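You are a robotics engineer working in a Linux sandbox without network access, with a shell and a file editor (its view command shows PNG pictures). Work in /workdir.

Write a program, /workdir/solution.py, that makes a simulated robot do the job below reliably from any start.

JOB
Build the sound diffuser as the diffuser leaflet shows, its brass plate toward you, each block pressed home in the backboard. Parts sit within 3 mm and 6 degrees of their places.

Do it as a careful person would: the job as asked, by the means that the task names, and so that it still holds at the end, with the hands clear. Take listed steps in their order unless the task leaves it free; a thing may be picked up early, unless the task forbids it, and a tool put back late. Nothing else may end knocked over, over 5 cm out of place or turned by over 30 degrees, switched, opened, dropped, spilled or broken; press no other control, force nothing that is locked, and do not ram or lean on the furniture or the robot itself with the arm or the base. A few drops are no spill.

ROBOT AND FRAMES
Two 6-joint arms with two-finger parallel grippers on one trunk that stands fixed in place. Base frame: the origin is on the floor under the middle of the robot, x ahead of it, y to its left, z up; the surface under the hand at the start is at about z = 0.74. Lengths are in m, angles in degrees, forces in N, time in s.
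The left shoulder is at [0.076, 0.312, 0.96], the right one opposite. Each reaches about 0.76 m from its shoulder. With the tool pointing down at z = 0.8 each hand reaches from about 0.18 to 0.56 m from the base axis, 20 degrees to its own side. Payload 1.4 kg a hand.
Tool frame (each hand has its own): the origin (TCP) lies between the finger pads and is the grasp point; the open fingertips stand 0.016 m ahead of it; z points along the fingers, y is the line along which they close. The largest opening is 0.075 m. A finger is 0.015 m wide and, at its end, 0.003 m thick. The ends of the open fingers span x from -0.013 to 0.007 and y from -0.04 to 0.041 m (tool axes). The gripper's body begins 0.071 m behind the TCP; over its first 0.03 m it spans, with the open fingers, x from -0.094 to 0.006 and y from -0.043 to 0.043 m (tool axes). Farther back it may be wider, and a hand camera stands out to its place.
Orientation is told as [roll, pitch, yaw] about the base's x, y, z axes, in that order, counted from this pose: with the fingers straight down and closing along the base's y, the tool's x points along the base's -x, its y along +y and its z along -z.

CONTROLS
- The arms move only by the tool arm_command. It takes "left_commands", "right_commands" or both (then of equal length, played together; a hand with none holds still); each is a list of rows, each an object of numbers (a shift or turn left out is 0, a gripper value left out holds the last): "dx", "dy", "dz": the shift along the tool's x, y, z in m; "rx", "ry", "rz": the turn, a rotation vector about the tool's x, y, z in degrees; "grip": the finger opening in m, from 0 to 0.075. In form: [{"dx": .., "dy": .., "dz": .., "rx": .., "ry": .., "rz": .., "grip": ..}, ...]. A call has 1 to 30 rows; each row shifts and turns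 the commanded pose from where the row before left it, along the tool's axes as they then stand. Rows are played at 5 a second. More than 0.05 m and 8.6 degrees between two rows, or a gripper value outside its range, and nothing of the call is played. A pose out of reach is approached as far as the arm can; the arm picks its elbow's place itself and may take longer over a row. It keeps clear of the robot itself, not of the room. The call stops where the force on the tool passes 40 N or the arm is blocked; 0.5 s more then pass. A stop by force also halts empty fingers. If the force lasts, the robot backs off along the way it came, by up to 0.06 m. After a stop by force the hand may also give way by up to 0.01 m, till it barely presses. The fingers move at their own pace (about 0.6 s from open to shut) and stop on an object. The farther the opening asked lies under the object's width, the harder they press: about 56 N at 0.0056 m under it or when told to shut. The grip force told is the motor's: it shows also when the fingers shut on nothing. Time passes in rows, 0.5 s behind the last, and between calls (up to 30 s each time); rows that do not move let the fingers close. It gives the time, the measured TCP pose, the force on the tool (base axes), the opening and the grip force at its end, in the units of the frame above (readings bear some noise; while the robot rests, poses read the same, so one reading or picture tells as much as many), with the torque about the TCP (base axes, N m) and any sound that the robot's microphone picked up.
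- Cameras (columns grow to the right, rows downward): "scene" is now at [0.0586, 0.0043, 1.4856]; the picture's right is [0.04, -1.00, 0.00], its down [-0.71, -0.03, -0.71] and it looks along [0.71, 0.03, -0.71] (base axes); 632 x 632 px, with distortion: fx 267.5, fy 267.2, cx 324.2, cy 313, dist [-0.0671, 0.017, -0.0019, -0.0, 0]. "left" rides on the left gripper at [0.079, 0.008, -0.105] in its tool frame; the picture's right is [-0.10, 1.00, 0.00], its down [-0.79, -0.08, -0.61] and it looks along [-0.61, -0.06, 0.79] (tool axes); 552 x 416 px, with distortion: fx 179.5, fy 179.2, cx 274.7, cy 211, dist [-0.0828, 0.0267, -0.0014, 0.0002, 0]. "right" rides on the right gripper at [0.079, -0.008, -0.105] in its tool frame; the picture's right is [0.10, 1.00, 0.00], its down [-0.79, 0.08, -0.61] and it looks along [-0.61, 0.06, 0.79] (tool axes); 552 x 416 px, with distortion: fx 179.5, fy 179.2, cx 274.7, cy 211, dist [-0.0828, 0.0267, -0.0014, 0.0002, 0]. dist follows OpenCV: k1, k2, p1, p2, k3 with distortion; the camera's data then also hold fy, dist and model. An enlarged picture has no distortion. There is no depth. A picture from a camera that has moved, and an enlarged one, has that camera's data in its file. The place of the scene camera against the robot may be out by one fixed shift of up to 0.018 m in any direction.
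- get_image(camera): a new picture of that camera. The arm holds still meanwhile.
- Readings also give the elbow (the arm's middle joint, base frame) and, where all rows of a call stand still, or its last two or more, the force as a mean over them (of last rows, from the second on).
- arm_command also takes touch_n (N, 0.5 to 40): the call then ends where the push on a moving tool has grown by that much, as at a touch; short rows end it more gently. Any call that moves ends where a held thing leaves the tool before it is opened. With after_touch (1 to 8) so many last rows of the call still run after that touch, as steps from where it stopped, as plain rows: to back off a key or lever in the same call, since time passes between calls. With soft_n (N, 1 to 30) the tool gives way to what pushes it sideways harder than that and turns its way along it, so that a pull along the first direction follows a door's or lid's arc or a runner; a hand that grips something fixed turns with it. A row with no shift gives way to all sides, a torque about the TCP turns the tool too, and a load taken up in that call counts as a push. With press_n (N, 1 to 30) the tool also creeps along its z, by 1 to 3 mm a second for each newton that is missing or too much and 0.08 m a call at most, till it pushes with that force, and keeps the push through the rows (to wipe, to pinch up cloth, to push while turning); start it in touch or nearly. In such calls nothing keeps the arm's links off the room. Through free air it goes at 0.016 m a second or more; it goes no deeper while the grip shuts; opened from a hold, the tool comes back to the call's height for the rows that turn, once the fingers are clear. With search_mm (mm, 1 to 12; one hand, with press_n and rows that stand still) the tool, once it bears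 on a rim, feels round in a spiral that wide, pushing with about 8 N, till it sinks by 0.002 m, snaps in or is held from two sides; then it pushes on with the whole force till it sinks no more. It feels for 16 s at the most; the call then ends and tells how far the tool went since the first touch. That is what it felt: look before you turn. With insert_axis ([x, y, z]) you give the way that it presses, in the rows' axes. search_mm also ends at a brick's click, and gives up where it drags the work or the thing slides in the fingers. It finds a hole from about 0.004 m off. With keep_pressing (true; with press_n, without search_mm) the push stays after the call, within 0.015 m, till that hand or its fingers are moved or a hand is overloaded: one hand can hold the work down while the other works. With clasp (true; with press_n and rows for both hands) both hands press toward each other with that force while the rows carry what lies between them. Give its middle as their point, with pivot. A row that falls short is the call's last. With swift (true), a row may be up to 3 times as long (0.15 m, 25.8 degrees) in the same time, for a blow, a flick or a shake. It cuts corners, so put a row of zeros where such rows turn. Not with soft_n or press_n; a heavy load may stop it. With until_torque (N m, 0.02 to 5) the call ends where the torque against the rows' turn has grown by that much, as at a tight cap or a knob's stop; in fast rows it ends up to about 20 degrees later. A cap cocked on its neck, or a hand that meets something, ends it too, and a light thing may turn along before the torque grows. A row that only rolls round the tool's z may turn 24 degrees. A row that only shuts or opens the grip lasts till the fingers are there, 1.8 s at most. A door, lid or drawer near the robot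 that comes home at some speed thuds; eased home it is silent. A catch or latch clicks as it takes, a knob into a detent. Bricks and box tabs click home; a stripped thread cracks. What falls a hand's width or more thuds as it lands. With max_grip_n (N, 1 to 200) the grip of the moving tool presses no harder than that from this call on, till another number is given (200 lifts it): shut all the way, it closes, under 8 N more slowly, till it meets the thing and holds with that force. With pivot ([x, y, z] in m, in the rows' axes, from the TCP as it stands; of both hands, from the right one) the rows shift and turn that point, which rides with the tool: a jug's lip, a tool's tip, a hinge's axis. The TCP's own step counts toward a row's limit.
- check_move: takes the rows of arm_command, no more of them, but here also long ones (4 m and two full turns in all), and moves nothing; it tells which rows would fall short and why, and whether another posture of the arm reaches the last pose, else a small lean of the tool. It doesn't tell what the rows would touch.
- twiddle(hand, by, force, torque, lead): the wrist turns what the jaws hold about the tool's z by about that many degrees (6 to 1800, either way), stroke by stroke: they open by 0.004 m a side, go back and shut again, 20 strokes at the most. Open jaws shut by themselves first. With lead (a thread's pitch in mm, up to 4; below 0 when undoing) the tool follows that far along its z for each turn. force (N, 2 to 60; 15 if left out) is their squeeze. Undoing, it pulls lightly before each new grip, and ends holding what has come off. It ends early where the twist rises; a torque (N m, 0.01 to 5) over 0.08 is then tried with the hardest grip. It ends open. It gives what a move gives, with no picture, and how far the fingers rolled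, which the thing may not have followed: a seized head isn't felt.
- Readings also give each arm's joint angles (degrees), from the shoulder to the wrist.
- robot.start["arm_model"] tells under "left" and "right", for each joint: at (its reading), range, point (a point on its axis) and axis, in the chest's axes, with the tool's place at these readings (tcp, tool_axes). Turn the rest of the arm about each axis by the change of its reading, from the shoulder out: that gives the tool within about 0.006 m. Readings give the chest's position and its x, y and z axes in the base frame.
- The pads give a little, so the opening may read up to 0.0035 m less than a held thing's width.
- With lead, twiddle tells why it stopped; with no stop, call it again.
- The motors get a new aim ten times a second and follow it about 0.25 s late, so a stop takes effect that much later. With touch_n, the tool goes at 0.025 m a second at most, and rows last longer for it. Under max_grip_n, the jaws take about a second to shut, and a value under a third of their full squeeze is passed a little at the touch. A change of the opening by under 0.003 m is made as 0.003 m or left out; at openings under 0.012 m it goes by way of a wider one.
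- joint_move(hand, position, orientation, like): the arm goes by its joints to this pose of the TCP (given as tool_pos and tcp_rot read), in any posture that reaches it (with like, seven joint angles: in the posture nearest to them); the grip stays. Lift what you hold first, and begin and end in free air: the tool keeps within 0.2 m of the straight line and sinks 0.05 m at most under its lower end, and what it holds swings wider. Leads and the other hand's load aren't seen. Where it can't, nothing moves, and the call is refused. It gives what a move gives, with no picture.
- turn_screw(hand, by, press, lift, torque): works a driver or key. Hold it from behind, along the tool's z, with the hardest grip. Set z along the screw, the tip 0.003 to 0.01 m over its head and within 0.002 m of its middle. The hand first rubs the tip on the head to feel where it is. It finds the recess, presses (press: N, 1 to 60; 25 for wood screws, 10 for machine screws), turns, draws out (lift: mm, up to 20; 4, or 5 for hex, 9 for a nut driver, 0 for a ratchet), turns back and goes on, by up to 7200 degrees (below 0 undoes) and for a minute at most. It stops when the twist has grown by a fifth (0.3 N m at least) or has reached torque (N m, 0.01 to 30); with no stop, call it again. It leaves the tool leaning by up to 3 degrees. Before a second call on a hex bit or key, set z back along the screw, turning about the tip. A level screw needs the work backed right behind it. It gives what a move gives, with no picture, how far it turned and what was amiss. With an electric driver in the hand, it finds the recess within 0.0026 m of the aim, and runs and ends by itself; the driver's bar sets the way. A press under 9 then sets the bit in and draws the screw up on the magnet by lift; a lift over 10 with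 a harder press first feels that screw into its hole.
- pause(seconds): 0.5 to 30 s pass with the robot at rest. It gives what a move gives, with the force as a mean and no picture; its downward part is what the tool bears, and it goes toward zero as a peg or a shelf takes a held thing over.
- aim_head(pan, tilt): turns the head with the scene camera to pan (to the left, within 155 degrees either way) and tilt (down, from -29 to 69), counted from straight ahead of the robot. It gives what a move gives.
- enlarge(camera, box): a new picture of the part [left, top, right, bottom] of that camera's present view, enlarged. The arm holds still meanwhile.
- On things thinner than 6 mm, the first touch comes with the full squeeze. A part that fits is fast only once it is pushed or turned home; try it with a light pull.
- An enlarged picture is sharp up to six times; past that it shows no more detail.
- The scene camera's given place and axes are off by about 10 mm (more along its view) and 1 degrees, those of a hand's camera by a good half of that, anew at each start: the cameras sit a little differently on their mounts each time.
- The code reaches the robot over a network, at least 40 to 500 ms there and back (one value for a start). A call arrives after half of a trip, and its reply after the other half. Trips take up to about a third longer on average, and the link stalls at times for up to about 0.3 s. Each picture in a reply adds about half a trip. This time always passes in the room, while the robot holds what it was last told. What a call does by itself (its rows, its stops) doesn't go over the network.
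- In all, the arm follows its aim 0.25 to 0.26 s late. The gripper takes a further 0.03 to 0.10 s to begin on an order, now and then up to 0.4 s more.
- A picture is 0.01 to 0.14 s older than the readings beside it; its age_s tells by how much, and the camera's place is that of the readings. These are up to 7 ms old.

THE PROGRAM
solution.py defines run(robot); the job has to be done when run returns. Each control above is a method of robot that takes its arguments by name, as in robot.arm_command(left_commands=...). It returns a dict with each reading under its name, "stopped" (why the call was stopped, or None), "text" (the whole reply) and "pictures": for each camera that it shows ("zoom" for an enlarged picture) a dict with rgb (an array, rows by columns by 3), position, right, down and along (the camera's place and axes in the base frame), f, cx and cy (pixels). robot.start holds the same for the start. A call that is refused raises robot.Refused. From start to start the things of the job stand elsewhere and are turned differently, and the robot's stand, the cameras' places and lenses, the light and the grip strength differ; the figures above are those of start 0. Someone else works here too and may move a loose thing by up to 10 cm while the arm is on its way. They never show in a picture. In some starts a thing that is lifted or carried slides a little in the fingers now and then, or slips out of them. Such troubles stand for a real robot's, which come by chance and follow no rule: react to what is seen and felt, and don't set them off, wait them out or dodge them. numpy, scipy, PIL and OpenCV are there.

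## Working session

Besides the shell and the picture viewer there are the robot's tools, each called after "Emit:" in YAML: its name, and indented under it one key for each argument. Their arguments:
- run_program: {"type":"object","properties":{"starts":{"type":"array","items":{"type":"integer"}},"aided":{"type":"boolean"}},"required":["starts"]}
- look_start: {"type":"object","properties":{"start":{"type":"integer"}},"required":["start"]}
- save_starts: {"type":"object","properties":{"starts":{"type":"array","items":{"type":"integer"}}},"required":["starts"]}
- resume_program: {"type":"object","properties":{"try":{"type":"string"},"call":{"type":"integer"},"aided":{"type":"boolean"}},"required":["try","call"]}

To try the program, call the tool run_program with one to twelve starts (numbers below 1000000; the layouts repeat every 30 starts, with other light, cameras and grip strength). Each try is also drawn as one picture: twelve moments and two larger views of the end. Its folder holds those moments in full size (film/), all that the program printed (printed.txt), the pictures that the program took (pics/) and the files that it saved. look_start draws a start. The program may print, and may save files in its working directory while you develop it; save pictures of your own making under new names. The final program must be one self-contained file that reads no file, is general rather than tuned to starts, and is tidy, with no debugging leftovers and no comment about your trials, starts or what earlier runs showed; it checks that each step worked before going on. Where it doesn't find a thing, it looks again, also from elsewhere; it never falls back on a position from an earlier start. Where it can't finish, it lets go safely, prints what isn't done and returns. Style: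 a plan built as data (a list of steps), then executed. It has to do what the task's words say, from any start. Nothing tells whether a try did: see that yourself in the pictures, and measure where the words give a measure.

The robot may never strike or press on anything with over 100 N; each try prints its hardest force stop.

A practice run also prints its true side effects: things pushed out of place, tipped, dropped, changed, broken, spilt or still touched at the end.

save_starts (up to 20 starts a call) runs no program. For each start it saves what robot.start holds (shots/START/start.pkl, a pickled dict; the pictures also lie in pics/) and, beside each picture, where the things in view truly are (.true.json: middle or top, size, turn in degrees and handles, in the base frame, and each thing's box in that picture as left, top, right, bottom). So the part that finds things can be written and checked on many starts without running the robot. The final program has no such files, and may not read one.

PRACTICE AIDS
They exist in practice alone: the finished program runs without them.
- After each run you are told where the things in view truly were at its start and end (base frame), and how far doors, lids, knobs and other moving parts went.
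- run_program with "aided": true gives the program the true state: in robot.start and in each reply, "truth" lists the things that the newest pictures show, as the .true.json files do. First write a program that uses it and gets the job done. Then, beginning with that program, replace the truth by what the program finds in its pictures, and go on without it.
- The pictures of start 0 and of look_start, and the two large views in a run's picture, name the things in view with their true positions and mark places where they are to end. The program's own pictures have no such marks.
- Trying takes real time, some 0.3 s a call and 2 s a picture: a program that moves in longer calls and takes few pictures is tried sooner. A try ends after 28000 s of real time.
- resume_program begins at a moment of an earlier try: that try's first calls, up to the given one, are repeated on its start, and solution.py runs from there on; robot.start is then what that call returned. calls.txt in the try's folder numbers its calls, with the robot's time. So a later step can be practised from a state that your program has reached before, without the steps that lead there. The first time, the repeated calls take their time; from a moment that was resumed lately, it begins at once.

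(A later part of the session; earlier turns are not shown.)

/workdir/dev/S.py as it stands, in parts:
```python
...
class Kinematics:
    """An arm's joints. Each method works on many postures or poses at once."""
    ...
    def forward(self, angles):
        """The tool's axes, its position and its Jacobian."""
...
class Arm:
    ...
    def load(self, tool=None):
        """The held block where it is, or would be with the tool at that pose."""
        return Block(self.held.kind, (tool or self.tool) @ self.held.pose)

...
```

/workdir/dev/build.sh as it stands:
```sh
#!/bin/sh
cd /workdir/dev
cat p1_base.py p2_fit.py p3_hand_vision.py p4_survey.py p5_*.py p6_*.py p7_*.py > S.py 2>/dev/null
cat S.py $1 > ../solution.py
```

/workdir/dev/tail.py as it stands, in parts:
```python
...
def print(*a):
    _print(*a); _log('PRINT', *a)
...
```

```bash
cd /workdir/dev; cat p5_arm.py p6_plan.py
```

```text
# ---------------------------------------------------------------- an arm

JOINTS = [0, 1, 3, 4, 5, 6]
ELBOW = 2
STIFFNESS = np.array([80, 80, 80, 10, 10, 10.0])
HAND_BOX = [110, 45, 440, 294]
TIP_BOX = [185, 135, 365, 271]
REST = {"dz": 0.0}
MOST_ROWS = 30


def leaning(position, tilt, yaw=0.0):
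    """A tool pose with the fingers pointing down and, by tilt degrees, away from the robot."""
    return Pose(turn(yaw * Z) @ turn(-np.radians(tilt) * Y) @ FINGERS_DOWN, np.array(position, float))


class Kinematics:
    """An arm's joints. Each method works on many postures or poses at once."""

    def __init__(self, model, chest):
        self.rest = np.radians(model["at"])[JOINTS]
        self.limits = np.radians(model["range"])[JOINTS]
        self.points = np.array(model["point"])[JOINTS] + chest
        self.axes = np.array(model["axis"])[JOINTS]
        self.axes /= np.linalg.norm(self.axes, axis=1, keepdims=True)
        self.crosses = np.cross(np.eye(3), self.axes[:, None])
        self.tool = Pose(Rotation.from_matrix(np.array(model["tool_axes"]).T).as_matrix(), model["tcp"] + chest)

    def forward(self, angles):
        """The tool's axes, its position and its Jacobian."""
        change = (angles - self.rest)[..., None, None]
        turns = np.eye(3) + np.sin(change) * self.crosses + (1 - np.cos(change)) * (self.crosses @ self.crosses)
        R, p = np.tile(np.eye(3), (len(angles), 1, 1)), np.zeros((len(angles), 3))
        axes, points = np.zeros((2, len(angles), len(JOINTS), 3))
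        for joint, (axis, point) in enumerate(zip(self.axes, self.points)):
            axes[:, joint], points[:, joint] = R @ axis, R @ point + p
            R = R @ turns[:, joint]
            p = points[:, joint] - R @ point
        p = R @ self.tool.p + p
        return R @ self.tool.R, p, np.concatenate([np.cross(axes, p[:, None] - points), axes], 2).transpose(0, 2, 1)

    def pose(self, angles):
        R, p, _ = self.forward(angles[None])
        return Pose(R[0], p[0])

    def inverse(self, poses, seed=np.radians([15.0, 45, 70, 40, 90, 15])):
        """Joint angles for the poses, and whether they reach them."""
        wanted_R, wanted_p = np.array([pose.R for pose in poses]), np.array([pose.p for pose in poses])
        angles, scale = np.tile(seed, (len(poses), 1)), np.array([1, 1, 1, 0.2, 0.2, 0.2])
        for _ in range(25):
            R, p, jacobian = self.forward(angles)
            miss = np.c_[wanted_p - p, turn_vector(wanted_R @ R.transpose(0, 2, 1))] * scale
            reached = np.linalg.norm(miss, axis=1) < 5e-6
            if reached.all():
                break
            slope = (jacobian * scale[:, None]).transpose(0, 2, 1)
            step = np.linalg.solve(slope @ slope.transpose(0, 2, 1) + 2e-6 * np.eye(6), slope @ miss[..., None])[..., 0]
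            angles = np.clip(angles + step / np.maximum(np.abs(step).max(axis=1, keepdims=True) / 0.3, 1),
                             *self.limits.T)
        return angles, reached


class Arm:
    """Moves one tool to true poses: it allows for the joints' friction and for what the readings are off by."""

    def __init__(self, robot, hand):
        self.robot, self.hand, self.side = robot, hand, 1 if hand == "left" else -1
        self.reply = robot.start
        self.kinematics = Kinematics(robot.start["arm_model"][hand], np.array(robot.start["chest position"]))
        self.aim = self.read
        self.given_mount = self.read.inverse() @ camera_pose(robot.start["pictures"][hand])
        self.mount = self.given_mount
        self.sightings = []
        self.error = np.zeros(6)
        self.lag = np.radians([[0.25, 1.3, 0.7, 0.7, 0.5, 0.5], [0.25, 1.7, 1.1, 1.1, 0.5, 0.5]])
        self.held = None
        self.free = True
        self.snapped = False

    @property
    def read(self):
        angles = Rotation.from_euler("xyz", self.reply[self.hand + "_tcp_rot"], degrees=True)
        return Pose(angles.as_matrix() @ FINGERS_DOWN, np.array(self.reply[self.hand + "_tool_pos"], float))

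    @property
    def tool(self):
        return self.read.nudged(self.error)

    @property
    def gap(self):
        return self.reply[self.hand + "_finger_gap"]

    @property
    def force(self):
        return np.array(self.reply.get(self.hand + "_mean force", self.reply[self.hand + "_force"]))

    @property
    def angles(self):
        return self.kinematics.inverse([self.read], np.radians(self.reply[self.hand + "_joint angles"])[JOINTS])[0][0]

    @property
    def grips_block(self):
        return abs(self.gap - SIDE) < 0.005 and self.reply[self.hand + "_finger_force"] > 10

    def load(self, tool=None):
        """The held block where it is, or would be with the tool at that pose."""
        return Block(self.held.kind, (tool or self.tool) @ self.held.pose)

    def error_at(self, position):
        """The readings' error as earlier sightings near that position showed it, the recent ones first."""
        if not self.sightings:
            return self.error
        places, errors = (np.array(column) for column in zip(*self.sightings))
        weights = 0.9 ** np.arange(len(places))[::-1] / (np.sum((places - position) ** 2, axis=1) + 0.02 ** 2) ** 2
        return weights @ errors / weights.sum()

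    def note_sighting(self, read, tool):
        self.error = read.twist_to(tool)
        if self.free:
            self.sightings.append((tool.p, self.error))

    def strain(self, poses):
        """How hard each pose is to reach: 0 with the elbow well bent, infinite out of reach."""
        angles, reached = self.kinematics.inverse([pose.nudged(-self.error_at(pose.p)) for pose in poses])
        room = np.degrees(np.minimum(angles - self.kinematics.limits[:, 0], self.kinematics.limits[:, 1] - angles))
        bend = np.degrees(angles[:, ELBOW])
        return np.where(reached & (room.min(axis=1) > 4) & (bend > 36), (np.maximum(68 - bend, 0) / 16) ** 2, np.inf)

    def reaches(self, poses):
        return self.kinematics.inverse([pose.nudged(-self.error_at(pose.p)) for pose in poses])[1].all()

    def rows_to(self, angles, step):
        """The rows that take the aim to the pose that belongs to these joint angles."""
        twist = self.aim.twist_to(self.kinematics.pose(angles))
        count = int(max(np.linalg.norm(twist[:3]) / step, np.linalg.norm(twist[3:]) / np.radians(7.0))) + 1
        rows = []
        for _ in range(count):
            local = np.r_[twist[:3] @ self.aim.R, np.degrees(twist[3:] @ self.aim.R)] / count
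            rows.append(dict(zip(("dx", "dy", "dz", "rx", "ry", "rz"), local.tolist())))
            self.aim = self.aim.nudged(twist / count)
        return rows

    def play(self, rows, may_stall=False):
        for first in range(0, len(rows), MOST_ROWS):
            self.reply = self.robot.arm_command(**{self.hand + "_commands": rows[first:first + MOST_ROWS]})
            self.snapped |= "snap" in self.reply["text"]
            if self.reply["stopped"]:
                self.aim = self.read
                if may_stall:
                    return
                raise Trouble(f"the {self.hand} arm was {self.reply['stopped']}")

    def move(self, *poses, step=0.03, rests=1, grip=None, free=True):
        """Goes through the poses in straight lines. Each joint is led by the lag it last showed in free air."""
        if free and not self.free:
            self.error = self.error_at(self.tool.p)
        self.free = free
        before = angles = self.angles
        aimed = self.kinematics.inverse([self.aim], before)[0][0]
        postures, reached = self.kinematics.inverse([pose.nudged(-self.error) for pose in poses], before)
        if not reached[-1]:
            raise Trouble(f"the {self.hand} arm does not reach {poses[-1].p.round(3)}")
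        rows = []
        for wanted in postures:
            way = wanted - angles
            moving = np.abs(way) > np.radians([0.03, 0.08, 0.08, 0.08, 0.08, 0.15])
            aimed = np.where(moving, wanted + np.where(way > 0, self.lag[0], -self.lag[1]),
                             angles + 0.6 * (aimed - angles))
            rows += self.rows_to(aimed, step)
            angles = wanted
        if grip is not None:
            rows[0]["grip"] = grip
        self.play(rows + [REST] * rests)
        if free and np.linalg.norm(self.tool.p - poses[-1].p) < 0.006 and np.linalg.norm(self.force) < 4:
            after = self.angles
            for joint in np.nonzero(moving)[0]:
                sign, which = (1, 0) if way[joint] > 0 else (-1, 1)
                if sign * (after - before)[joint] > np.radians(0.08):
                    share = 0.3 if abs(way[joint]) > np.radians(10) else 0.6
                    self.lag[which, joint] += share * (sign * (aimed - after)[joint] - self.lag[which, joint])

    def push(self, point, *forces, step=0.015, rests=1):
        """Bears on what it touches at the point with each force in turn, by aiming the soft joints beyond it."""
        self.free = False
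        angles = self.angles
        jacobian = self.kinematics.forward(angles[None])[2][0]
        rows = []
        for force in forces:
            bend = jacobian.T @ np.r_[force, np.cross(point - self.tool.p, force)] / STIFFNESS
            lead = self.lag.mean(axis=0) * np.tanh(bend / np.radians(0.3)) + (self.lag[0] - self.lag[1]) / 2
            rows += self.rows_to(angles + bend + lead, step)
        self.play(rows + [REST] * rests, may_stall=True)

    def relax(self):
        self.push(self.tool.p, np.zeros(3), step=0.03, rests=0)

    def set_grip(self, gap):
        self.play([{"grip": gap}])

    def picture(self, box):
        return self.robot.enlarge(camera=self.hand, box=box)["pictures"]["zoom"]

    def view(self):
        """A picture from the hand, and the tool's pose as read when it was taken."""
        picture = self.picture(HAND_BOX)
        read = camera_pose(picture) @ self.given_mount.inverse()
        return View(picture, read.nudged(self.error), self.mount), read


# ---------------------------------------------------------------- room to move

OPEN = 0.052
CLEAR = 0.014
GRIP_DEPTH = 0.002
TILTS = (20, 25, 30, 35, 40, 45, 50, 55)


def skin(sections, step):
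    """Points on the surface of a solid that is given as rectangular sections along z."""
    points = []
    for near, far in zip(sections, sections[1:]):
        for z, x0, y0, x1, y1 in np.linspace(near, far, int(abs(far[0] - near[0]) / step) + 2):
            xs, ys = (np.linspace(a, b, int((b - a) / step) + 2) for a, b in ((x0, x1), (y0, y1)))
            points += [(x, y, z) for x in xs for y in (y0, y1)] + [(x, y, z) for x in (x0, x1) for y in ys[1:-1]]
    return np.array(points)


@functools.lru_cache
def gripper_points(gap, side):
    """Points on the gripper and its camera, in the tool's axes."""
    left, right, body = gripper_parts(gap)
    camera = np.array([[-0.097, 0.086, -0.014, 0.091, 0.014], [-0.1145, 0.068, -0.014, 0.104, 0.014],
                       [-0.132, 0.081, -0.014, 0.087, 0.014]])
    stalk = np.array([[-0.112, 0.0, -0.008, 0.075, 0.008], [-0.13, 0.0, -0.008, 0.075, 0.008]])
    return np.vstack([skin(left, 0.006), skin(right, 0.006), skin(body, 0.02),
                      np.vstack([skin(camera, 0.007), skin(stalk, 0.012)]) + side * 0.008 * Y])


def block_points(block):
    return np.vstack([box.pose.apply(skin(np.array([[z, *box.low[:2], *box.high[:2]] for z in (box.low[2], box.high[2])]),
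                                          0.01)) for box in block.boxes()])


class Relief:
    """How high the things on the table stand at each spot, each of them grown by a margin."""

    ORIGIN, STEP, SHAPE = np.array([0.1, -0.7]), 0.001, (800, 1400)

    def __init__(self, boxes, margin):
        self.heights = np.full(self.SHAPE, TABLE_Z + margin, np.float32)
        grown = [Box(box.pose, box.low - margin, box.high + margin).corners() for box in boxes]
        for corners in sorted(grown, key=lambda corners: corners[:, 2].max()):
            outline = cv2.convexHull(self.spots(corners)[:, ::-1].astype(np.int32))
            cv2.fillConvexPoly(self.heights, outline, float(corners[:, 2].max()))

    def spots(self, points):
        return np.round((points[..., :2] - self.ORIGIN) / self.STEP).astype(int)

    def lift(self, points):
        """How far the points have to be raised to be clear; negative where there is room to spare."""
        rows, columns = np.clip(self.spots(points), 0, np.array(self.SHAPE) - 1).T
        return float((self.heights[rows, columns] - points[:, 2]).max())


def route(start, goal, points, relief, lowest=0.0):
    """Tool poses from the start up, over all that is in the way of the points, to a pose straight above the goal."""
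    twist = start.twist_to(goal)
    count = int(max(np.linalg.norm(twist[:2]) / 0.008, np.linalg.norm(twist[3:]) / np.radians(3))) + 1
    poses = [start.nudged(twist * k / count) for k in range(count + 1)]
    heights = np.array([max(pose.p[2] + relief.lift(pose.apply(points)), lowest) for pose in poses])
    heights[[0, -1]] = np.maximum(heights[[0, -1]], [start.p[2], goal.p[2]])
    corners = [0]
    while corners[-1] < count:
        slopes = (heights[corners[-1] + 1:] - heights[corners[-1]]) / np.arange(1, count - corners[-1] + 1)
        corners.append(corners[-1] + 1 + np.nonzero(slopes > slopes.max() - 1e-5)[0][-1])
    heights = np.interp(np.arange(count + 1), corners, heights[corners])
    return [poses[k].shifted((heights[k] - poses[k].p[2]) * Z) for k in sorted({*corners, *range(0, count, 12)})]


def top_grip(kind, tilt):
    """The tool's pose in a block's axes when it holds the block by its top."""
    return leaning([-0.005, 0, HEIGHTS[kind] - GRIP_DEPTH], tilt)


def quarter_turns(pose, count):
    return pose @ upright(0, 0, 0, count * np.pi / 2)


class Room:
    """Rates tool poses among a set of obstacles."""

    MARGINS = ((0.005, 0.0), (0.003, 1.0), (0.001, 4.0), (-0.001, 12.0))

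    def __init__(self, boxes):
        self.wide = Relief(boxes, CLEAR)
        self.tight = [Relief(boxes, margin) for margin, _ in self.MARGINS]

    def crowding(self, points):
        for relief, (_, cost) in zip(self.tight, self.MARGINS):
            if relief.lift(points) <= 0:
                return cost
        return np.inf

    def costs(self, arm, kind, pairs):
        """What it costs to bring the open tool straight down to a block and take that up, or the reverse.

        Each pair is the block's pose and the tool's pose in the block's axes.
        """
        gripper, body = gripper_points(OPEN, arm.side), block_points(Block(kind, IDENTITY))
        tools = [pose @ grip for pose, grip in pairs]
        costs = np.array([self.crowding(tool.apply(gripper)) for tool in tools])
        fine = np.nonzero(np.isfinite(costs))[0]
        if len(fine):
            lifts = [max(self.wide.lift(np.vstack([tools[k].apply(gripper), pairs[k][0].apply(body)])), 0.03)
                     for k in fine]
            strain = arm.strain([tools[k] for k in fine] + [tools[k].shifted(z * Z) for k, z in zip(fine, lifts)])
            costs[fine] += strain[:len(fine)] + 0.5 * strain[len(fine):]
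        return costs
```

```bash
cd /workdir/dev; cat p7_job.py; cat tail.py; cat show.sh
```

```text
# ---------------------------------------------------------------- the job

TRIES = 6
WORK_MIDDLE = np.array([0.55, 0.0, FLOOR_Z])
STIR = np.array([[-3, 0, -5], [0, 3, -5], [3, 0, -5], [0, -3, -5], [-3, 0, -5], [0, 0, -3.0]])
OVER_ALL = FLOOR_Z + TENON + max(HEIGHTS.values()) + 0.035


def slip_freedom(tool, block, shift, pitch):
    """How a held block may lie otherwise than thought: it can slide between the pads and swing about their axis."""
    turns = tool.R * np.radians([0.7, pitch, 0.7])
    return np.block([[tool.R * [shift, 0.001, shift], np.cross(turns.T, block.pose.p - tool.p).T],
                     [np.zeros((3, 3)), turns]])


class Job:
    def __init__(self, robot):
        self.head = Head(robot)
        self.arms = [Arm(robot, "left"), Arm(robot, "right")]
        self.design, self.board, self.tray, self.leaflet, self.loose = {}, None, None, None, []

    # ------------------------------------------------------------ what is where

    def bodies(self, without=None):
        return [body for body in [self.board, self.tray] + self.loose if body and body is not without]

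    def obstacles(self, without=None):
        return [box for body in self.bodies(without) for box in body.boxes()] + ([self.leaflet] if self.leaflet else [])

    def lacking(self):
        """How many blocks of each kind the design needs beyond those that are seated, held or found."""
        known = list(self.board.seated.values()) + [block.kind for block in self.loose]
        known += [arm.held.kind for arm in self.arms if arm.held]
        return {kind: list(self.design.values()).count(kind) - known.count(kind) for kind in HEIGHTS}

    def read_leaflet(self):
        for pan, tilt in ((0, 55), (25, 45), (-25, 45)):
            self.head.aim(pan, tilt)
            view = self.head.view(WORK_MIDDLE @ turn(-np.radians(pan) * Z), 0.62)
            found = read_plan_view(view)
            if found:
                foot = ground_point(view, found[1][2:].mean(axis=0), TABLE_Z + 0.02)
                closer = read_plan_view(self.head.view(foot + 0.04 * Z, 0.16))
                if closer and closer[0] == found[0]:
                    self.design = closer[0]
                    self.leaflet = Box(upright(*foot, 0), np.array([0, -0.1, -0.02]), np.array([0.1, 0.3, 0.25]))
                    return self.head.aim(0, 55) if pan else None
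        raise Trouble("the leaflet's view from above was not found")

    def find_board(self, view):
        board = Board(upright(0, 0, 0, 0), self.design)
        board.seated = self.board.seated if self.board else {}
        searches = [(WORK_MIDDLE + (BOARD[2] + 0.001) * Z, (0.2, 0.3), yaws)
                    for yaws in (range(-12, 13, 4), range(-44, 45, 4))]
        if self.board:
            searches.insert(0, (self.board.pose.p, 0.012, [np.degrees(self.board.pose.yaw)]))
        for middle, reach, yaws in searches:
            board.pose = upright(*middle, 0)
            slide_search(view, board, [], grid(middle, reach, 0.004), yaws)
            rig = view.rig
            if support_of(fit(view, FIXED if self.board else spread(0, 0.012, 0, 0), [(board, spread(0.01, 0, 0, 2))],
                              lambda: solids_of([board]), narrowing(3))) > 0.6:
                self.board = board
                return
            view.rig = rig
        raise Trouble("the backboard was not found with its plate toward the robot")

    def find_tray(self, view):
        tray = Tray(Pose(self.board.pose.R, np.r_[self.board.pose.p[:2], FLOOR_Z]))
        slide_search(view, tray, solids_of([self.board]), grid(tray.pose.p, (0.1, 0.26), 0.004), range(-12, 13))
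        self.tray = tray
        self.refit(view, spread(0.01, 0.012, 1, 0), 0.02)
        self.head.note_sighting(view)

    def refit(self, view, rig_freedom, shift):
        bodies = self.bodies()
        return fit(view, rig_freedom, [(body, spread(shift, 0, 0, 3)) for body in bodies],
                   lambda: solids_of(bodies), narrowing(3))

    def find_loose(self, view, hiding=()):
        places = grid(self.tray.pose.p, TRAY[:2] / 2 + 0.12, 0.004)
        places[:, 2] = self.tray.floor_under(places)
        reference = board_colour(view, self.board, solids_of(self.bodies()))
        if reference is not None:
            self.loose += find_blocks(view, self.lacking(), self.bodies(), places, reference, hiding)

    def survey(self):
        """Finds the backboard and all loose blocks anew, with both hands out of the head's view."""
        view = self.head.view(WORK_MIDDLE, 0.62)
        self.find_board(view)
        self.loose = []
        if not self.tray:
            self.find_tray(view)
        self.find_loose(view)
        for side in (1, -1):
            if any(self.lacking().values()):
                self.find_loose(self.head.view(self.tray.pose.p + side * 0.24 * Y, 0.32))
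        missing = [f"{count} {kind}" for kind, count in self.lacking().items() if count]
        if missing:
            print("Blocks not found:", ", ".join(missing))

    def look(self, arm, wide=False):
        """Corrects the tool's pose, the things near it and the held block from a picture of the hand's camera."""
        view, read = arm.view()
        bodies = [self.board] + self.loose
        starts, guess = [body.pose for body in bodies], view.rig

        def solids():
            held = [arm.load(view.rig)] if arm.held else []
            return solids_of(bodies + held) + gripper_solids(view.rig, arm.gap)

        tries = []
        for reach, rolls, count in ((2.5, (0,), 1), (11, (-6, -3, 0, 3, 6), 3))[wide:]:
            view.rig = guess
            for rig in swing_search(view, bodies, solids(), reach, rolls)[:count]:
                view.rig = rig
                results = fit(view, spread(0.012, 0.012, 3, 3), [(self.board, FIXED)] + [
                    (block, spread(0.002, 0, 0, 1.5)) for block in self.loose], solids, narrowing(10))
                tries.append((support_of(results), view.rig, [body.pose for body in bodies], results))
                for body, pose in zip(bodies, starts):
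                    body.pose = pose
            support, view.rig, poses, results = max(tries, key=lambda entry: entry[0])
            if support > 0.62:
                break
        if support < 0.5:
            raise Trouble(f"the {arm.hand} hand's picture does not show the things where they were")
        for body, pose, (_, own) in zip(bodies, poses, results):
            if own > 0.5:
                body.pose = pose
        arm.note_sighting(read, view.rig)
        if arm.held:
            self.measure_load(arm, view)
        return dict(zip(bodies, results))

    def measure_load(self, arm, view):
        block = arm.load(view.rig)
        around = solids_of([self.board] + self.loose) + gripper_solids(view.rig, arm.gap)
        (count, support), = fit(view, FIXED, [(block, slip_freedom(view.rig, block, 0.003, 3))],
                                lambda: around + solids_of([block]), narrowing(10))
        if support > 0.5:
            arm.held = Block(block.kind, view.rig.inverse() @ block.pose)
        return count, support

    # ------------------------------------------------------------ moving about

    def travel(self, arm, goal, grip=None):
        """Takes the tool over everything to a pose above the goal; the empty hand stays high if it can."""
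        points = gripper_points(round(max(arm.gap, grip or 0), 3), arm.side)
        if arm.held:
            points = np.vstack([points, block_points(arm.held)])
        relief = Relief(self.obstacles(), CLEAR)
        for lowest in (0.0,) if arm.held else (OVER_ALL, 0.0):
            poses = route(arm.tool, goal, points, relief, lowest)
            if arm.reaches(poses[1:]) and (not lowest or np.isfinite(arm.strain(poses[-1:])).all()):
                if poses[0].p[2] > arm.tool.p[2] + 0.004:
                    arm.move(poses[0], step=0.025, rests=0)
                arm.error = arm.error_at(poses[-1].p)
                return arm.move(*poses[1:], step=0.025 if arm.held else 0.04, grip=grip)
        raise Trouble(f"the {arm.hand} hand has no way to {goal.p.round(3)}")

    def park(self, arm):
        goal = leaning([0.30, 0.40 * arm.side, 1.0], 25)
        if np.linalg.norm(arm.tool.p - goal.p) > 0.03:
            self.travel(arm, goal)

    def clear_view(self):
        for arm in sorted(self.arms, key=lambda arm: -arm.tool.p[0]):
            self.park(arm)

    def calibrate(self, arm):
        """Finds how the camera sits on the hand and what the hand's readings are off by."""
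        front = self.tray.pose.p[0] - TRAY[0] / 2
        for back, aside in ((0.15, 0.22), (0.18, 0.28), (0.2, 0.16)):
            self.travel(arm, leaning([front - back, aside * arm.side, OVER_ALL], 0), grip=0.075)
            mount = mount_from_fingertips(arm.picture(TIP_BOX), arm.given_mount, arm.gap)
            if mount:
                arm.mount = mount
                self.travel(arm, leaning([front - 0.05, self.board.pose.p[1] + 0.17 * arm.side, OVER_ALL + 0.03], 10))
                self.look(arm, wide=True)
                return self.park(arm)
        raise Trouble(f"the {arm.hand} fingertips were not found in the hand's picture")

    # ------------------------------------------------------------ choosing a block and a hand

    def choose(self, kind, cell):
        """The arm, the block and the grip for the cell, such that the other cells of this kind can be served too."""
        cells = [other for other, wanted in self.design.items() if wanted == kind and other not in self.board.seated]
        blocks = [block for block in self.loose if block.kind == kind]
        if not blocks:
            raise Trouble(f"no {kind} block was found")
        grips = [top_grip(kind, tilt) for tilt in TILTS]
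        room = Room(self.obstacles())
        place = np.array([room.costs(arm, kind, [(self.board.seat(other), grip) for other in cells for grip in grips])
                          for arm in self.arms]).reshape(2, len(cells), 1, 1, len(grips))
        pick = np.zeros((2, 1, len(blocks), 4, len(grips)))
        for k, block in enumerate(blocks):
            room = Room(self.obstacles(without=block))
            poses = [quarter_turns(block.pose, count) for count in range(4)]
            for a, arm in enumerate(self.arms):
                pick[a, 0, k] = room.costs(arm, kind, list(itertools.product(poses, grips))).reshape(4, -1)
            pick[:, 0, k] += np.array([[3 * pose.yaw ** 2] for pose in poses])
        costs = place + pick + ((np.array(TILTS) - 20) / 10) ** 2
        rows, columns = linear_sum_assignment(np.minimum(costs.min(axis=(0, 3, 4)), 100))
        matched = np.arange(len(blocks)) == dict(zip(rows, columns)).get(cells.index(cell))
        own = costs[:, cells.index(cell)] + 50 * ~matched[:, None, None]
        for flat in np.argsort(own, axis=None)[:np.isfinite(own).sum()]:
            a, k, count, t = np.unravel_index(flat, own.shape)
            arm, block, grip = self.arms[a], blocks[k], grips[t]
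            pose = quarter_turns(block.pose, count)
            points = np.vstack([gripper_points(SIDE, arm.side), block_points(Block(kind, grip.inverse()))])
            way = route(pose @ grip, self.board.seat(cell) @ grip, points, Relief(self.obstacles(block), CLEAR + 0.005))
            if np.isfinite(arm.strain(way)).all():
                block.pose = pose
                return arm, block, grip
        raise Trouble(f"no hand can bring a {kind} block to its socket")

    # ------------------------------------------------------------ taking a block and seating it

    def pick(self, arm, block, grip):
        self.travel(arm, (block.pose @ grip).shifted(0.05 * Z), grip=OPEN)
        for height in (0.028, 0.0):
            count, support = self.look(arm)[block]
            if support < 0.45:
                raise Trouble(f"the {block.kind} block is not where it was")
            arm.move((block.pose @ grip).shifted(height * Z), step=0.02 if height else 0.01)
        for _ in range(2):
            miss = np.abs(arm.tool.twist_to(block.pose @ grip)[:3])
            if miss[2] < 0.0025 and miss.max() < 0.004:
                break
            arm.move((block.pose @ grip).shifted(0.012 * Z))
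            arm.move(block.pose @ grip, step=0.006)
        arm.set_grip(0.0)
        if not arm.grips_block:
            raise Trouble(f"the fingers did not close on the {block.kind} block")
        self.loose.remove(block)
        arm.held = Block(block.kind, arm.tool.inverse() @ block.pose)

    def gates(self, cell):
        """The heights over the seat at which the block must be well aligned, each with the best offset there.

        These are the tops of the neighbours, and last the socket's rim. A push of the leaning tool drives the block
        outward, so the tenon is brought down on the near side of its socket.
        """
        tops = {}
        for step in ((1, 0), (-1, 0), (0, 1), (0, -1)):
            other = (cell[0] + step[0], cell[1] + step[1])
            if other in self.board.seated:
                tops[step] = HEIGHTS[self.board.seated[other]]
        gates = [(top, 0.0012 * sum(np.r_[step, 0] for step in tops if tops[step] >= top) - 0.0005 * X)
                 for top in sorted(set(tops.values()), reverse=True)]
        return gates + [(TENON, -0.0013 * X)]

    def lower(self, arm, cell):
        """Brings the held block down between its neighbours until its tenon is in the socket."""
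        def tool_for(offset):
            return self.board.seat(cell) @ Pose(np.eye(3), offset) @ arm.held.pose.inverse()

        def offset():
            return self.board.seat(cell).inverse().apply(arm.load().pose.p)

        gates = self.gates(cell)
        self.travel(arm, tool_for((gates[0][0] + 0.02) * Z))
        for _ in range(12 + 4 * len(gates)):
            self.check_load(arm)
            self.look(arm)
            here = offset()
            ahead = [(top, aside) for top, aside in gates if here[2] > top - 0.005]
            if arm.snapped or not ahead:
                return
            top, aside = ahead[0]
            if here[2] > top + 0.035:
                arm.move(tool_for(aside + (top + 0.022) * Z), step=0.015)
            elif here[2] > top + 0.010:
                arm.move(tool_for(aside + (top + 0.005) * Z), step=0.01)
            elif here[2] < top + 0.0015 or np.abs(here - aside)[:2].max() > 0.003:
                arm.move(arm.tool.shifted((top + 0.014 - here[2]) * Z), step=0.01)
                arm.move(tool_for(aside + (top + 0.005) * Z), step=0.008)
            else:
                arm.move(tool_for(aside + (top - 0.008) * Z), step=0.004, free=False)
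                if top == TENON and offset()[2] > top - 0.005:
                    arm.push(arm.load().pose.p, *STIR)
        raise Trouble(f"the {arm.held.kind} block did not go into its socket")

    def check_load(self, arm):
        if not arm.grips_block:
            raise Trouble(f"the {arm.held.kind} block slipped from the {arm.hand} hand")

    def press(self, arm, cell):
        """Pushes the block down, a little harder each time, until it is heard to snap home."""
        outward = (arm.tool.p - arm.kinematics.points[0]) * [1, 1, 0]
        way = 0.12 * outward / np.linalg.norm(outward) - Z
        for force in (19, 24, 29):
            arm.push(arm.load().pose.p, force * way, step=0.018, rests=1)
            if arm.snapped:
                break
        arm.relax()

    def seat(self, kind, cell):
        holders = [arm for arm in self.arms if arm.held]
        if holders:
            arm = holders[0]
        else:
            arm, block, grip = self.choose(kind, cell)
            self.park(self.arms[arm is self.arms[0]])
            self.pick(arm, block, grip)
        arm.snapped = False
        self.lower(arm, cell)
        self.press(arm, cell)
        arm.set_grip(OPEN)
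        arm.held = None
        self.board.seated[cell] = kind
        if not arm.snapped:
            print("No snap was heard", kind, cell)

    def regroup(self):
        """After a trouble: lets go of what is not properly held, draws back and looks at everything again."""
        for arm in self.arms:
            if not (arm.held and arm.grips_block):
                arm.held = None
                if arm.gap < OPEN - 0.005:
                    arm.set_grip(OPEN)
        self.clear_view()
        if self.board:
            self.survey()

    def work_through(self, steps):
        for step in steps:
            for attempt in range(TRIES):
                try:
                    if attempt:
                        self.regroup()
                    step.action(*step.arguments)
                    break
                except Trouble as trouble:
                    print(f"{step.name}: {trouble}")
            else:
                return False
        return True


@dataclass
class Step:
    name: str
    action: object
    arguments: tuple = ()


def preparation(job):
    return [Step("Move the hands out of view", job.clear_view),
            Step("Read the leaflet", job.read_leaflet),
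            Step("Find the backboard and the blocks", job.survey),
            *(Step(f"Calibrate the {arm.hand} hand", job.calibrate, (arm,)) for arm in job.arms)]


def assembly(job):
    """The leaflet's steps: kind by kind from the shortest up, and within a kind from the back row forward."""
    return [*(Step(f"Seat a {kind} block in row {cell[0] + 1}, column {cell[1] + 1}", job.seat, (kind, cell))
              for kind in HEIGHTS for cell in sorted(job.design) if job.design[cell] == kind),
            Step("Move the hands clear", job.clear_view)]


def run(robot):
    job = Job(robot)
    if job.work_through(preparation(job)) and job.work_through(assembly(job)):
        print("The diffuser is built.")


import pickle, time, traceback
_L = open('log.txt', 'w'); _P = []; _N = [0]; _T = [0.0]; _TRUTH = [None]
def _log(*a):
    _L.write(f'[{_N[0]:4d} {_T[0]:6.1f}] ' + ' '.join(str(np.round(x, 1)) if isinstance(x, np.ndarray) else str(x) for x in a) + '\n'); _L.flush()
_HOME = np.array([(.45,.22),(.61,-.29),(.53,-.215),(.51,.295),(.45,-.215),(.45,.145),(.53,.22),(.53,.145),(.51,-.365),(.45,-.29),(.61,.145),(.61,.22),(.61,-.215),(.53,-.29)])
_SEEN = []; _B = [np.array([.52, -.035])]
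def _odd(truth):
    j = _JOB[0]
    for t in truth:
        c = np.array(t.get('centre', [9, 9, 9]))
        if 'backboard' in t['name'] and np.linalg.norm(c[:2] - _B[0]) > .003:
            _B[0] = c[:2]; _log('ODD', t['name'], t['centre'], t['yaw'])
        if 'block' not in t['name']: continue
        if np.linalg.norm(_HOME - c[:2], axis=1).min() < .002 and t['tilt'] < 3: continue
        if any(a.held and np.linalg.norm(a.read.p - c) < .075 and t['name'].startswith(a.held.kind) for a in j.arms): continue
        if abs(c[0] - _B[0][0]) < .06 and abs(c[1] - _B[0][1]) < .1 and t['tilt'] < 3 and t['foot_top_z'][0] < .763: continue
        if any(np.linalg.norm(c - s) < .002 for s in _SEEN): continue
        _SEEN.append(c); _log('ODD', t['name'], t['centre'], 'yaw', t['yaw'], 'tilt', t['tilt'])
class _Rec:
    def __init__(s, r): s._r = r; s.start = r.start; s.Refused = r.Refused
    def __getattr__(s, name):
        def call(**kw):
            out = getattr(s._r, name)(**kw); _N[0] += 1; _T[0] = out.get('time_s', _T[0])
            if out.get('truth') and name == 'enlarge': _TRUTH[0] = out['truth']; _odd(out['truth'])
            heard = [l for l in out['text'].split('\n') if 'heard' in l]
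            if heard or out.get('stopped'): _log('   !!', name, heard, out.get('stopped'))
            return out
        return call
def _wrap(cls, name, before=None, after=None):
    f = getattr(cls, name)
    def g(*a, **k):
        if before: before(*a, **k)
        t = time.process_time()
        r = f(*a, **k)
        if after: after(r, time.process_time() - t, *a, **k)
        return r
    setattr(cls, name, g)
_JOB = [None]
def _held(arm):
    if not arm.held: return ''
    j = _JOB[0]; b = arm.load(); loc = j.board.pose.inverse() @ b.pose
    off = min((loc.p - cell_offset(c) for c in j.design), key=lambda v: np.linalg.norm(v[:2]))
    return f'held off {np.round(off*1e3,1)} rot {np.round(np.degrees(turn_vector(loc.R)),1)} tcp-in-block {np.round(arm.held.pose.inverse().p*1e3,1)}'
_wrap(Arm, 'move', after=lambda r, dt, arm, *p, **k: _log('  move', arm.hand, len(p), 'to', p[-1].p * 1e3, 'miss', (arm.tool.p - p[-1].p) * 1e3, 'F', arm.force, 'gap', arm.gap, _held(arm)))
_wrap(Arm, 'push', after=lambda r, dt, arm, p, *f, **k: _log('  push', len(f), np.array(f[-1]), 'F', arm.force, 'T', np.array(arm.reply[arm.hand + '_ft_torque']) * 10, _held(arm)))
_wrap(Arm, 'set_grip', after=lambda r, dt, arm, g: _log('  grip', g, arm.gap, arm.reply[arm.hand + '_finger_force'], 'F', arm.force))
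def _after_look(r, dt, job, arm, *a, **k):
    _log('  look', arm.hand, f'{dt:.1f}s sup {support_of(list(r.values())):.2f} n {sum(c for c,_ in r.values())} err', arm.error[:3] * 1e3, np.degrees(arm.error[3:]), 'low', [(getattr(b, 'kind', 'board'), c, round(s, 2)) for b, (c, s) in r.items() if c > 5 and s < .55], _held(arm))
_wrap(Job, 'look', after=_after_look)
_wrap(Job, 'measure_load', after=lambda r, dt, job, arm, view: _log('    load', r[0], round(r[1], 2)))
_wrap(Job, 'choose', after=lambda r, dt, job, *a: _log('choose', a, f'{dt:.1f}s', r[0].hand, r[1].pose.p * 1e3, 'yaw', round(np.degrees(r[1].pose.yaw)), 'tilt', round(np.degrees(np.arccos(-r[2].R[2, 2])))))
_wrap(Job, 'survey', after=lambda r, dt, job: _log('survey', f'{dt:.1f}s', 'board', job.board.pose.p * 1e3, round(np.degrees(job.board.pose.yaw), 1), [(b.kind[0], *np.round(b.pose.p[:2] * 1e3).astype(int).tolist(), round(np.degrees(b.pose.yaw))) for b in job.loose]))
for _n in ('pick', 'lower', 'press', 'regroup', 'calibrate'):
    _wrap(Job, _n, before=lambda job, *a, _n=_n: _log(_n))
_view = Arm.view
def _view2(arm):
    view, read = _view(arm); j = _JOB[0]
    _P.append(dict(n=_N[0], hand=arm.hand, f=view.f, centre=view.centre, read=(read.R, read.p), error=arm.error, mount=(arm.mount.R, arm.mount.p), gap=arm.gap,
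                   held=arm.held and (arm.held.kind, arm.held.pose.R, arm.held.pose.p), board=(j.board.pose.R, j.board.pose.p), seated=dict(j.board.seated), design=j.design,
                   loose=[(b.kind, b.pose.R, b.pose.p) for b in j.loose], truth=_TRUTH[0]))
    return view, read
Arm.view = _view2
_wrap(Job, '__init__', after=lambda r, dt, job, robot: _JOB.__setitem__(0, job))
_print = print
def print(*a):
    _print(*a); _log('PRINT', *a)
_run = run
def run(robot):
    try:
        _run(_Rec(robot))
    except Exception:
        _log(traceback.format_exc()); raise
    finally:
        pickle.dump(_P, open('looks.pkl', 'wb'))
#!/bin/sh
# show.sh run from to
awk -v a=$2 -v b=$3 '{n=substr($0,2,4)+0} n>=a && n<=b' /workdir/runs/$1/log.txt | grep -v "    load" | sed 's/tcp-in-block/tib/; s/held //; s/gap 0.0 //; s/low \[\] //; s/(left hand).*//; s/(right hand).*//; s/  */ /g; s/\[ /[/g' | cut -c1-${4:-190}
```

```bash
cd /workdir/dev; cat e10.py; cat a2.py; cat viz.py | head -50
```

```text
import pickle
def run(robot):
    job = Job(robot); job.clear_view(); out = []
    rng = np.random.default_rng(int(abs(robot.start['left_tool_pos'][1]) * 1e4))
    for arm in job.arms:
        lag = np.radians([0.25, 1.2, 0.8, 0.8, 0.5, 0.5])
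        for spot in range(4):
            home = np.array([rng.uniform(.45, .58), arm.side * rng.uniform(-.03, .3), rng.uniform(.9, .93)]); tilt = 25 + (home[0] - .45) * 130 + 8 * (arm.side * home[1] < .1)
            for n in range(11):
                size = 0 if n == 0 else rng.choice([.003, .008, .02])
                p = home + size * rng.uniform(-1, 1, 3) * [.3, .3, 1] if n % 2 else home + size * rng.uniform(-1, 1, 3)
                before = arm.angles; aimed0 = arm.kinematics.inverse([arm.aim], before)[0][0]
                wanted, ok = (a[0] for a in arm.kinematics.inverse([leaning(p, tilt + rng.uniform(-.5, .5), rng.uniform(-.01, .01))], before))
                if not ok: continue
                aimed = wanted + np.sign(wanted - before) * lag; style = rng.integers(3)
                if style == 2:
                    rows = []
                    for share in (.6, .85, .95, 1): rows += arm.rows_to(aimed0 + share * (aimed - aimed0), .04)
                else: rows = arm.rows_to(aimed, .04 if n == 0 else (.03, .006)[style])
                arm.play(rows + [REST])
                out.append(dict(hand=arm.hand, spot=spot, n=n, before=before, aimed0=aimed0, aimed=aimed, after=arm.angles, style=style, rows=len(rows), F=arm.force, T=arm.reply[arm.hand + '_ft_torque']))
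        job.park(arm)
    pickle.dump(out, open('out.pkl', 'wb'))
import pickle,numpy as np
np.set_printoptions(precision=2,suppress=True,linewidth=200)
import matplotlib; matplotlib.use('Agg'); import matplotlib.pyplot as plt
fig,ax=plt.subplots(6,6,figsize=(18,14))
for r,(s,h) in enumerate([(s,h) for s in (0,4,9) for h in ('left','right')]):
    D=[d for d in pickle.load(open(f'../runs/019_start{s}/out.pkl','rb')) if d['hand']==h]
    lag=np.degrees([d['aimed']-d['after'] for d in D]); mv=np.degrees([d['after']-d['before'] for d in D]); st=np.array([d['style'] for d in D])
    for j in range(6):
        ax[r,j].scatter(np.arcsinh(mv[:,j]*5),lag[:,j],c=np.array(['r','g','b'])[st],s=14); ax[r,j].grid(); ax[r,j].set_title(f'{s} {h} j{j}',fontsize=9); ax[r,j].set_xlim(-6,6)
plt.tight_layout(); plt.savefig('../pics/lag.png',dpi=70)
import numpy as np, cv2
def overlay(S,view,bodies,solids,scale=2):
    im=cv2.resize(np.clip(255*(view.rgb/255)**0.7,0,255).astype(np.uint8),None,fx=scale,fy=scale,interpolation=cv2.INTER_CUBIC)
    for b in bodies:
        pts=S.edge_points(view,b,solids)
        if not len(pts): continue
        w,px,n,sg=S.projected_edges(view,b.pose,pts)
        off,wt=S.find_edges(view,px,n,sg,1.5)
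        for p,k in zip(px,wt):
            cv2.circle(im,(int(round(((p[0]+.5)*scale-.5)*16)),int(round(((p[1]+.5)*scale-.5)*16))),int(20*scale/2+4),(0,255,0) if k>0.4 else (255,255,0),-1,cv2.LINE_AA,4)
    return im
def save(path,ims,cols):
    h=max(i.shape[0] for i in ims);w=max(i.shape[1] for i in ims)
    rows=(len(ims)+cols-1)//cols
    W=np.zeros((rows*h,cols*w,3),np.uint8)
    for k,i in enumerate(ims): W[k//cols*h:k//cols*h+i.shape[0],k%cols*w:k%cols*w+i.shape[1]]=i
    cv2.imwrite(path,W[...,::-1])
```

```bash
cd /workdir/dev; cat > a2.py <<'EOF'
import pickle,numpy as np,cv2
np.set_printoptions(precision=2,suppress=True,linewidth=200)
W,H=260,200
im=np.full((6*H,6*W,3),255,np.uint8)
for r,(s,h) in enumerate([(s,h) for s in (0,4,9) for h in ('left','right')]):
    D=[d for d in pickle.load(open(f'../runs/019_start{s}/out.pkl','rb')) if d['hand']==h]
    lag=np.degrees([d['aimed']-d['after'] for d in D]); mv=np.degrees([d['after']-d['before'] for d in D]); st=np.array([d['style'] for d in D])
    for j in range(6):
        x0,y0=j*W+W//2,r*H+H//2; sc=[120,35,45,45,70,70][j]
        cv2.rectangle(im,(j*W,r*H),(j*W+W,r*H+H),(0,0,0)); cv2.line(im,(j*W,y0),(j*W+W,y0),(150,150,150)); cv2.line(im,(x0,r*H),(x0,r*H+H),(150,150,150))
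        for v in np.arange(-2.5,2.6,.5):
            if abs(v*sc)<H/2: cv2.putText(im,f'{v}',(j*W+2,int(y0-v*sc)+3),0,.3,(0,0,0)); cv2.line(im,(j*W+25,int(y0-v*sc)),(j*W+W,int(y0-v*sc)),(225,225,225))
        cv2.putText(im,f'{s}{h[0]} j{j}',(j*W+30,r*H+14),0,.45,(0,0,0))
        for m,l,t in zip(mv[:,j],lag[:,j],st):
            cv2.circle(im,(int(x0+np.arcsinh(m*5)*19),int(y0-l*sc)),3,[(0,0,255),(0,160,0),(255,0,0)][t],-1)
cv2.imwrite('../pics/lag.png',im)
EOF
python3 a2.py
```

```text
(no output)
```

View /workdir/pics/lag.png

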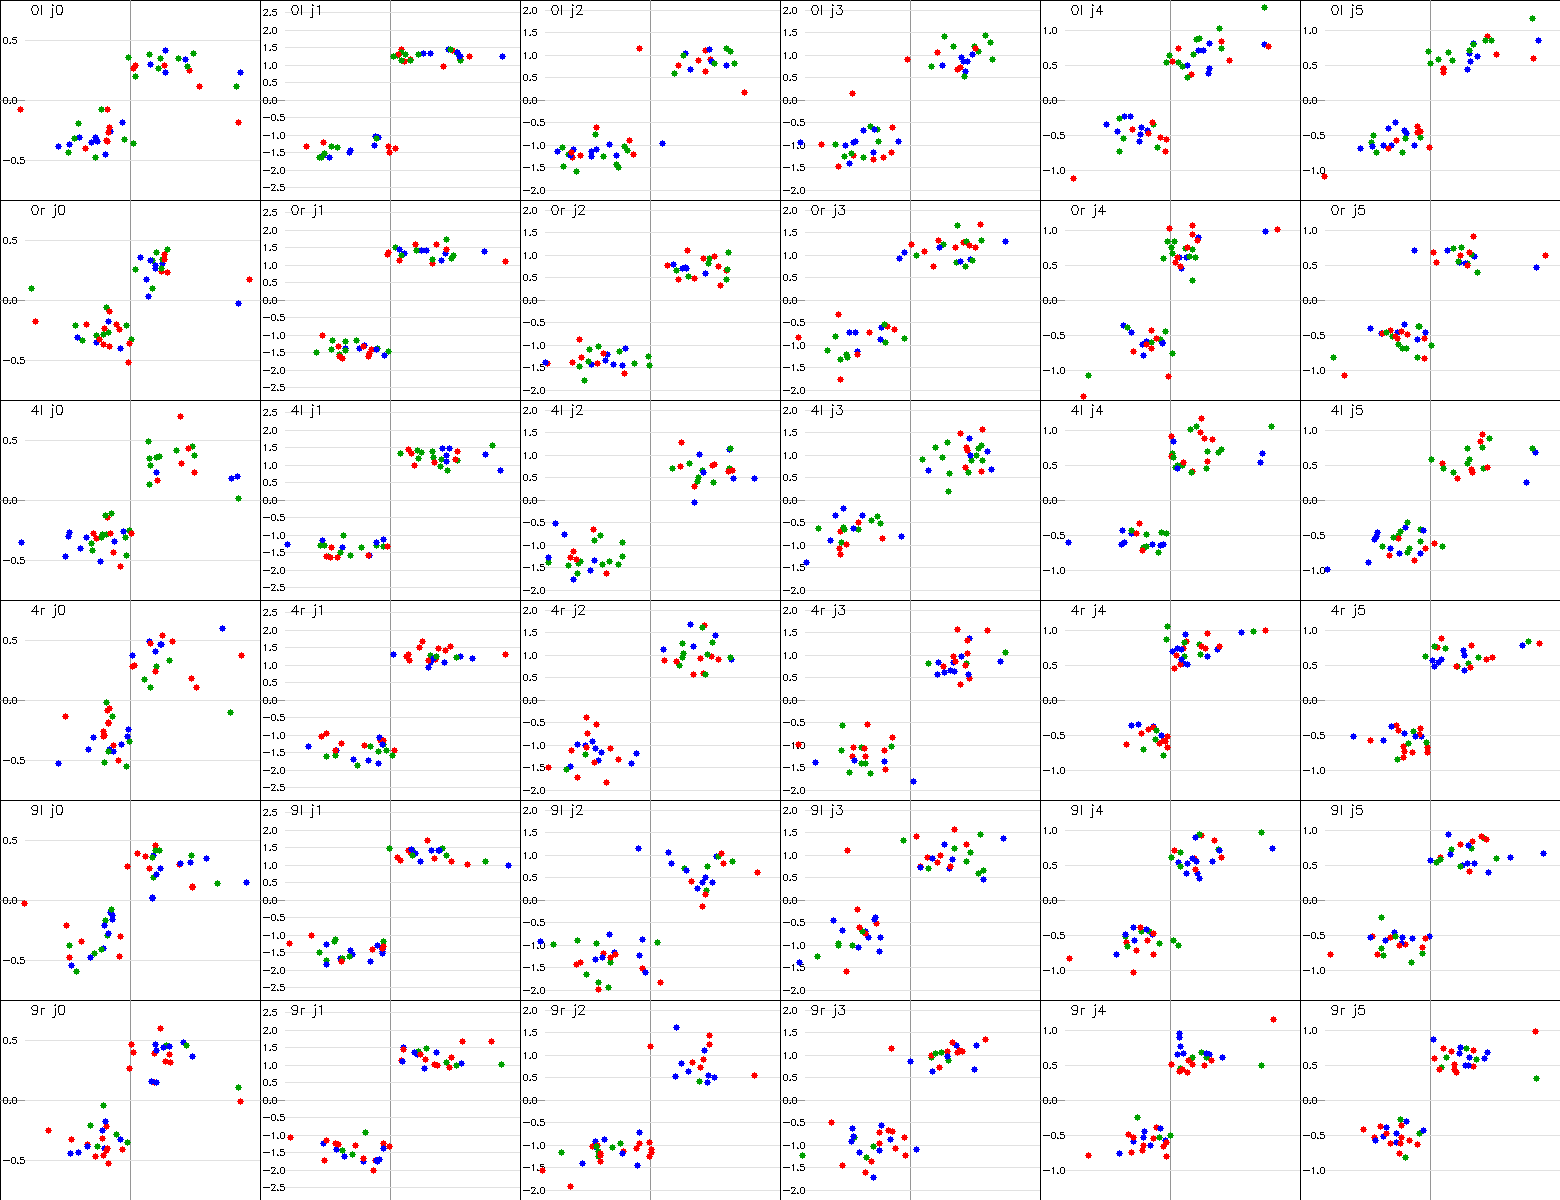

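```bash
cd /workdir/dev; ./build.sh tail.py; cat > a3.py <<'EOF'
import pickle,numpy as np,cv2,S
np.set_printoptions(precision=2,suppress=True,linewidth=200)
W,H=260,200
im=np.full((6*H,6*W,3),255,np.uint8)
ALL=[]
for r,(s,h) in enumerate([(s,h) for s in (0,4,9) for h in ('left','right')]):
    D=[d for d in pickle.load(open(f'../runs/019_start{s}/out.pkl','rb')) if d['hand']==h]
    st=pickle.load(open(f'../shots/{s}/start.pkl','rb')); K=S.Kinematics(st['arm_model'][h],np.array(st['chest position']))
    lag=np.degrees([d['aimed']-d['after'] for d in D]); mv=np.degrees([d['after']-d['before'] for d in D]); q=np.degrees([d['after'] for d in D]); n=np.array([d['n'] for d in D]); spot=np.array([d['spot'] for d in D])
    sg=np.sign(lag); res=np.zeros_like(lag)
    means=np.zeros((2,6))
    for j in range(6):
        for k,g in enumerate((1,-1)):
            m=(sg[:,j]==g)&(n>0)&(np.abs(mv[:,j])>.05); means[k,j]=lag[m,j].mean(); res[sg[:,j]==g,j]=lag[sg[:,j]==g,j]-means[k,j]
    print(s,h,'pos',means[0],'neg',means[1],'sd',res[n>0].std(0))
    J=K.forward(np.radians(q))[2]; cart=np.einsum('nij,nj->ni',J,np.radians(res))[:,:3]*1e3
    print('    cart sd',cart[n>0].std(0),'max',np.abs(cart[n>0]).max(0))
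    ALL.append(res[n>0])
    for j in range(6):
        x0,y0=j*W+W//2,r*H+H//2; sc=[200,100,90,90,150,150][j]
        cv2.rectangle(im,(j*W,r*H),(j*W+W,r*H+H),(0,0,0)); cv2.line(im,(j*W,y0),(j*W+W,y0),(150,150,150))
        cv2.putText(im,f'{s}{h[0]} j{j} {q[:,j].min():.0f}..{q[:,j].max():.0f}',(j*W+30,r*H+14),0,.45,(0,0,0))
        for m,l,t in zip(q[:,j],res[:,j],sg[:,j]):
            cv2.circle(im,(int(j*W+10+(m-q[:,j].min())/np.ptp(q[:,j])*240),int(y0-l*sc)),3,(0,0,255) if t>0 else (255,0,0),-1)
print(np.corrcoef(np.vstack(ALL).T))
cv2.imwrite('../pics/lag.png',im)
EOF
python3 a3.py
```

```text
0 left pos [0.29 1.27 0.91 0.97 0.64 0.64] neg [-0.31 -1.4  -1.17 -1.03 -0.44 -0.56] sd [0.09 0.16 0.21 0.26 0.17 0.14]
    cart sd [0.96 0.72 1.65] max [3.19 2.1  3.93]
0 right pos [0.28 1.35 0.72 1.12 0.67 0.62] neg [-0.27 -1.42 -1.32 -0.91 -0.57 -0.53] sd [0.1  0.16 0.21 0.3  0.18 0.13]
    cart sd [1.05 1.03 1.68] max [3.29 3.   4.34]
4 left pos [0.35 1.23 0.72 0.98 0.68 0.58] neg [-0.32 -1.4  -1.21 -0.67 -0.57 -0.61] sd [0.12 0.18 0.34 0.3  0.18 0.17]
    cart sd [1.69 1.12 2.19] max [6.7  3.05 8.68]
4 right pos [0.34 1.26 1.05 0.87 0.71 0.6 ] neg [-0.29 -1.39 -1.16 -1.18 -0.52 -0.57] sd [0.14 0.22 0.34 0.33 0.14 0.13]
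    cart sd [0.89 1.38 1.99] max [2.53 4.14 5.64]
9 left pos [0.27 1.31 0.67 0.96 0.62 0.66] neg [-0.32 -1.47 -1.29 -0.77 -0.59 -0.61] sd [0.14 0.2  0.38 0.31 0.17 0.15]
    cart sd [1.28 1.57 2.61] max [ 4.72  6.37 11.89]
9 right pos [0.37 1.19 0.85 1.   0.62 0.58] neg [-0.35 -1.49 -1.1  -1.03 -0.56 -0.52] sd [0.12 0.23 0.26 0.26 0.14 0.13]
    cart sd [1.11 1.04 1.96] max [2.14 3.26 5.03]
[[ 1.   -0.02  0.04  0.01  0.16  0.21]
 [-0.02  1.   -0.29  0.37 -0.   -0.01]
 [ 0.04 -0.29  1.   -0.5  -0.04 -0.01]
 [ 0.01  0.37 -0.5   1.    0.08  0.09]
 [ 0.16 -0.   -0.04  0.08  1.    0.43]
 [ 0.21 -0.01 -0.01  0.09  0.43  1.  ]]
```

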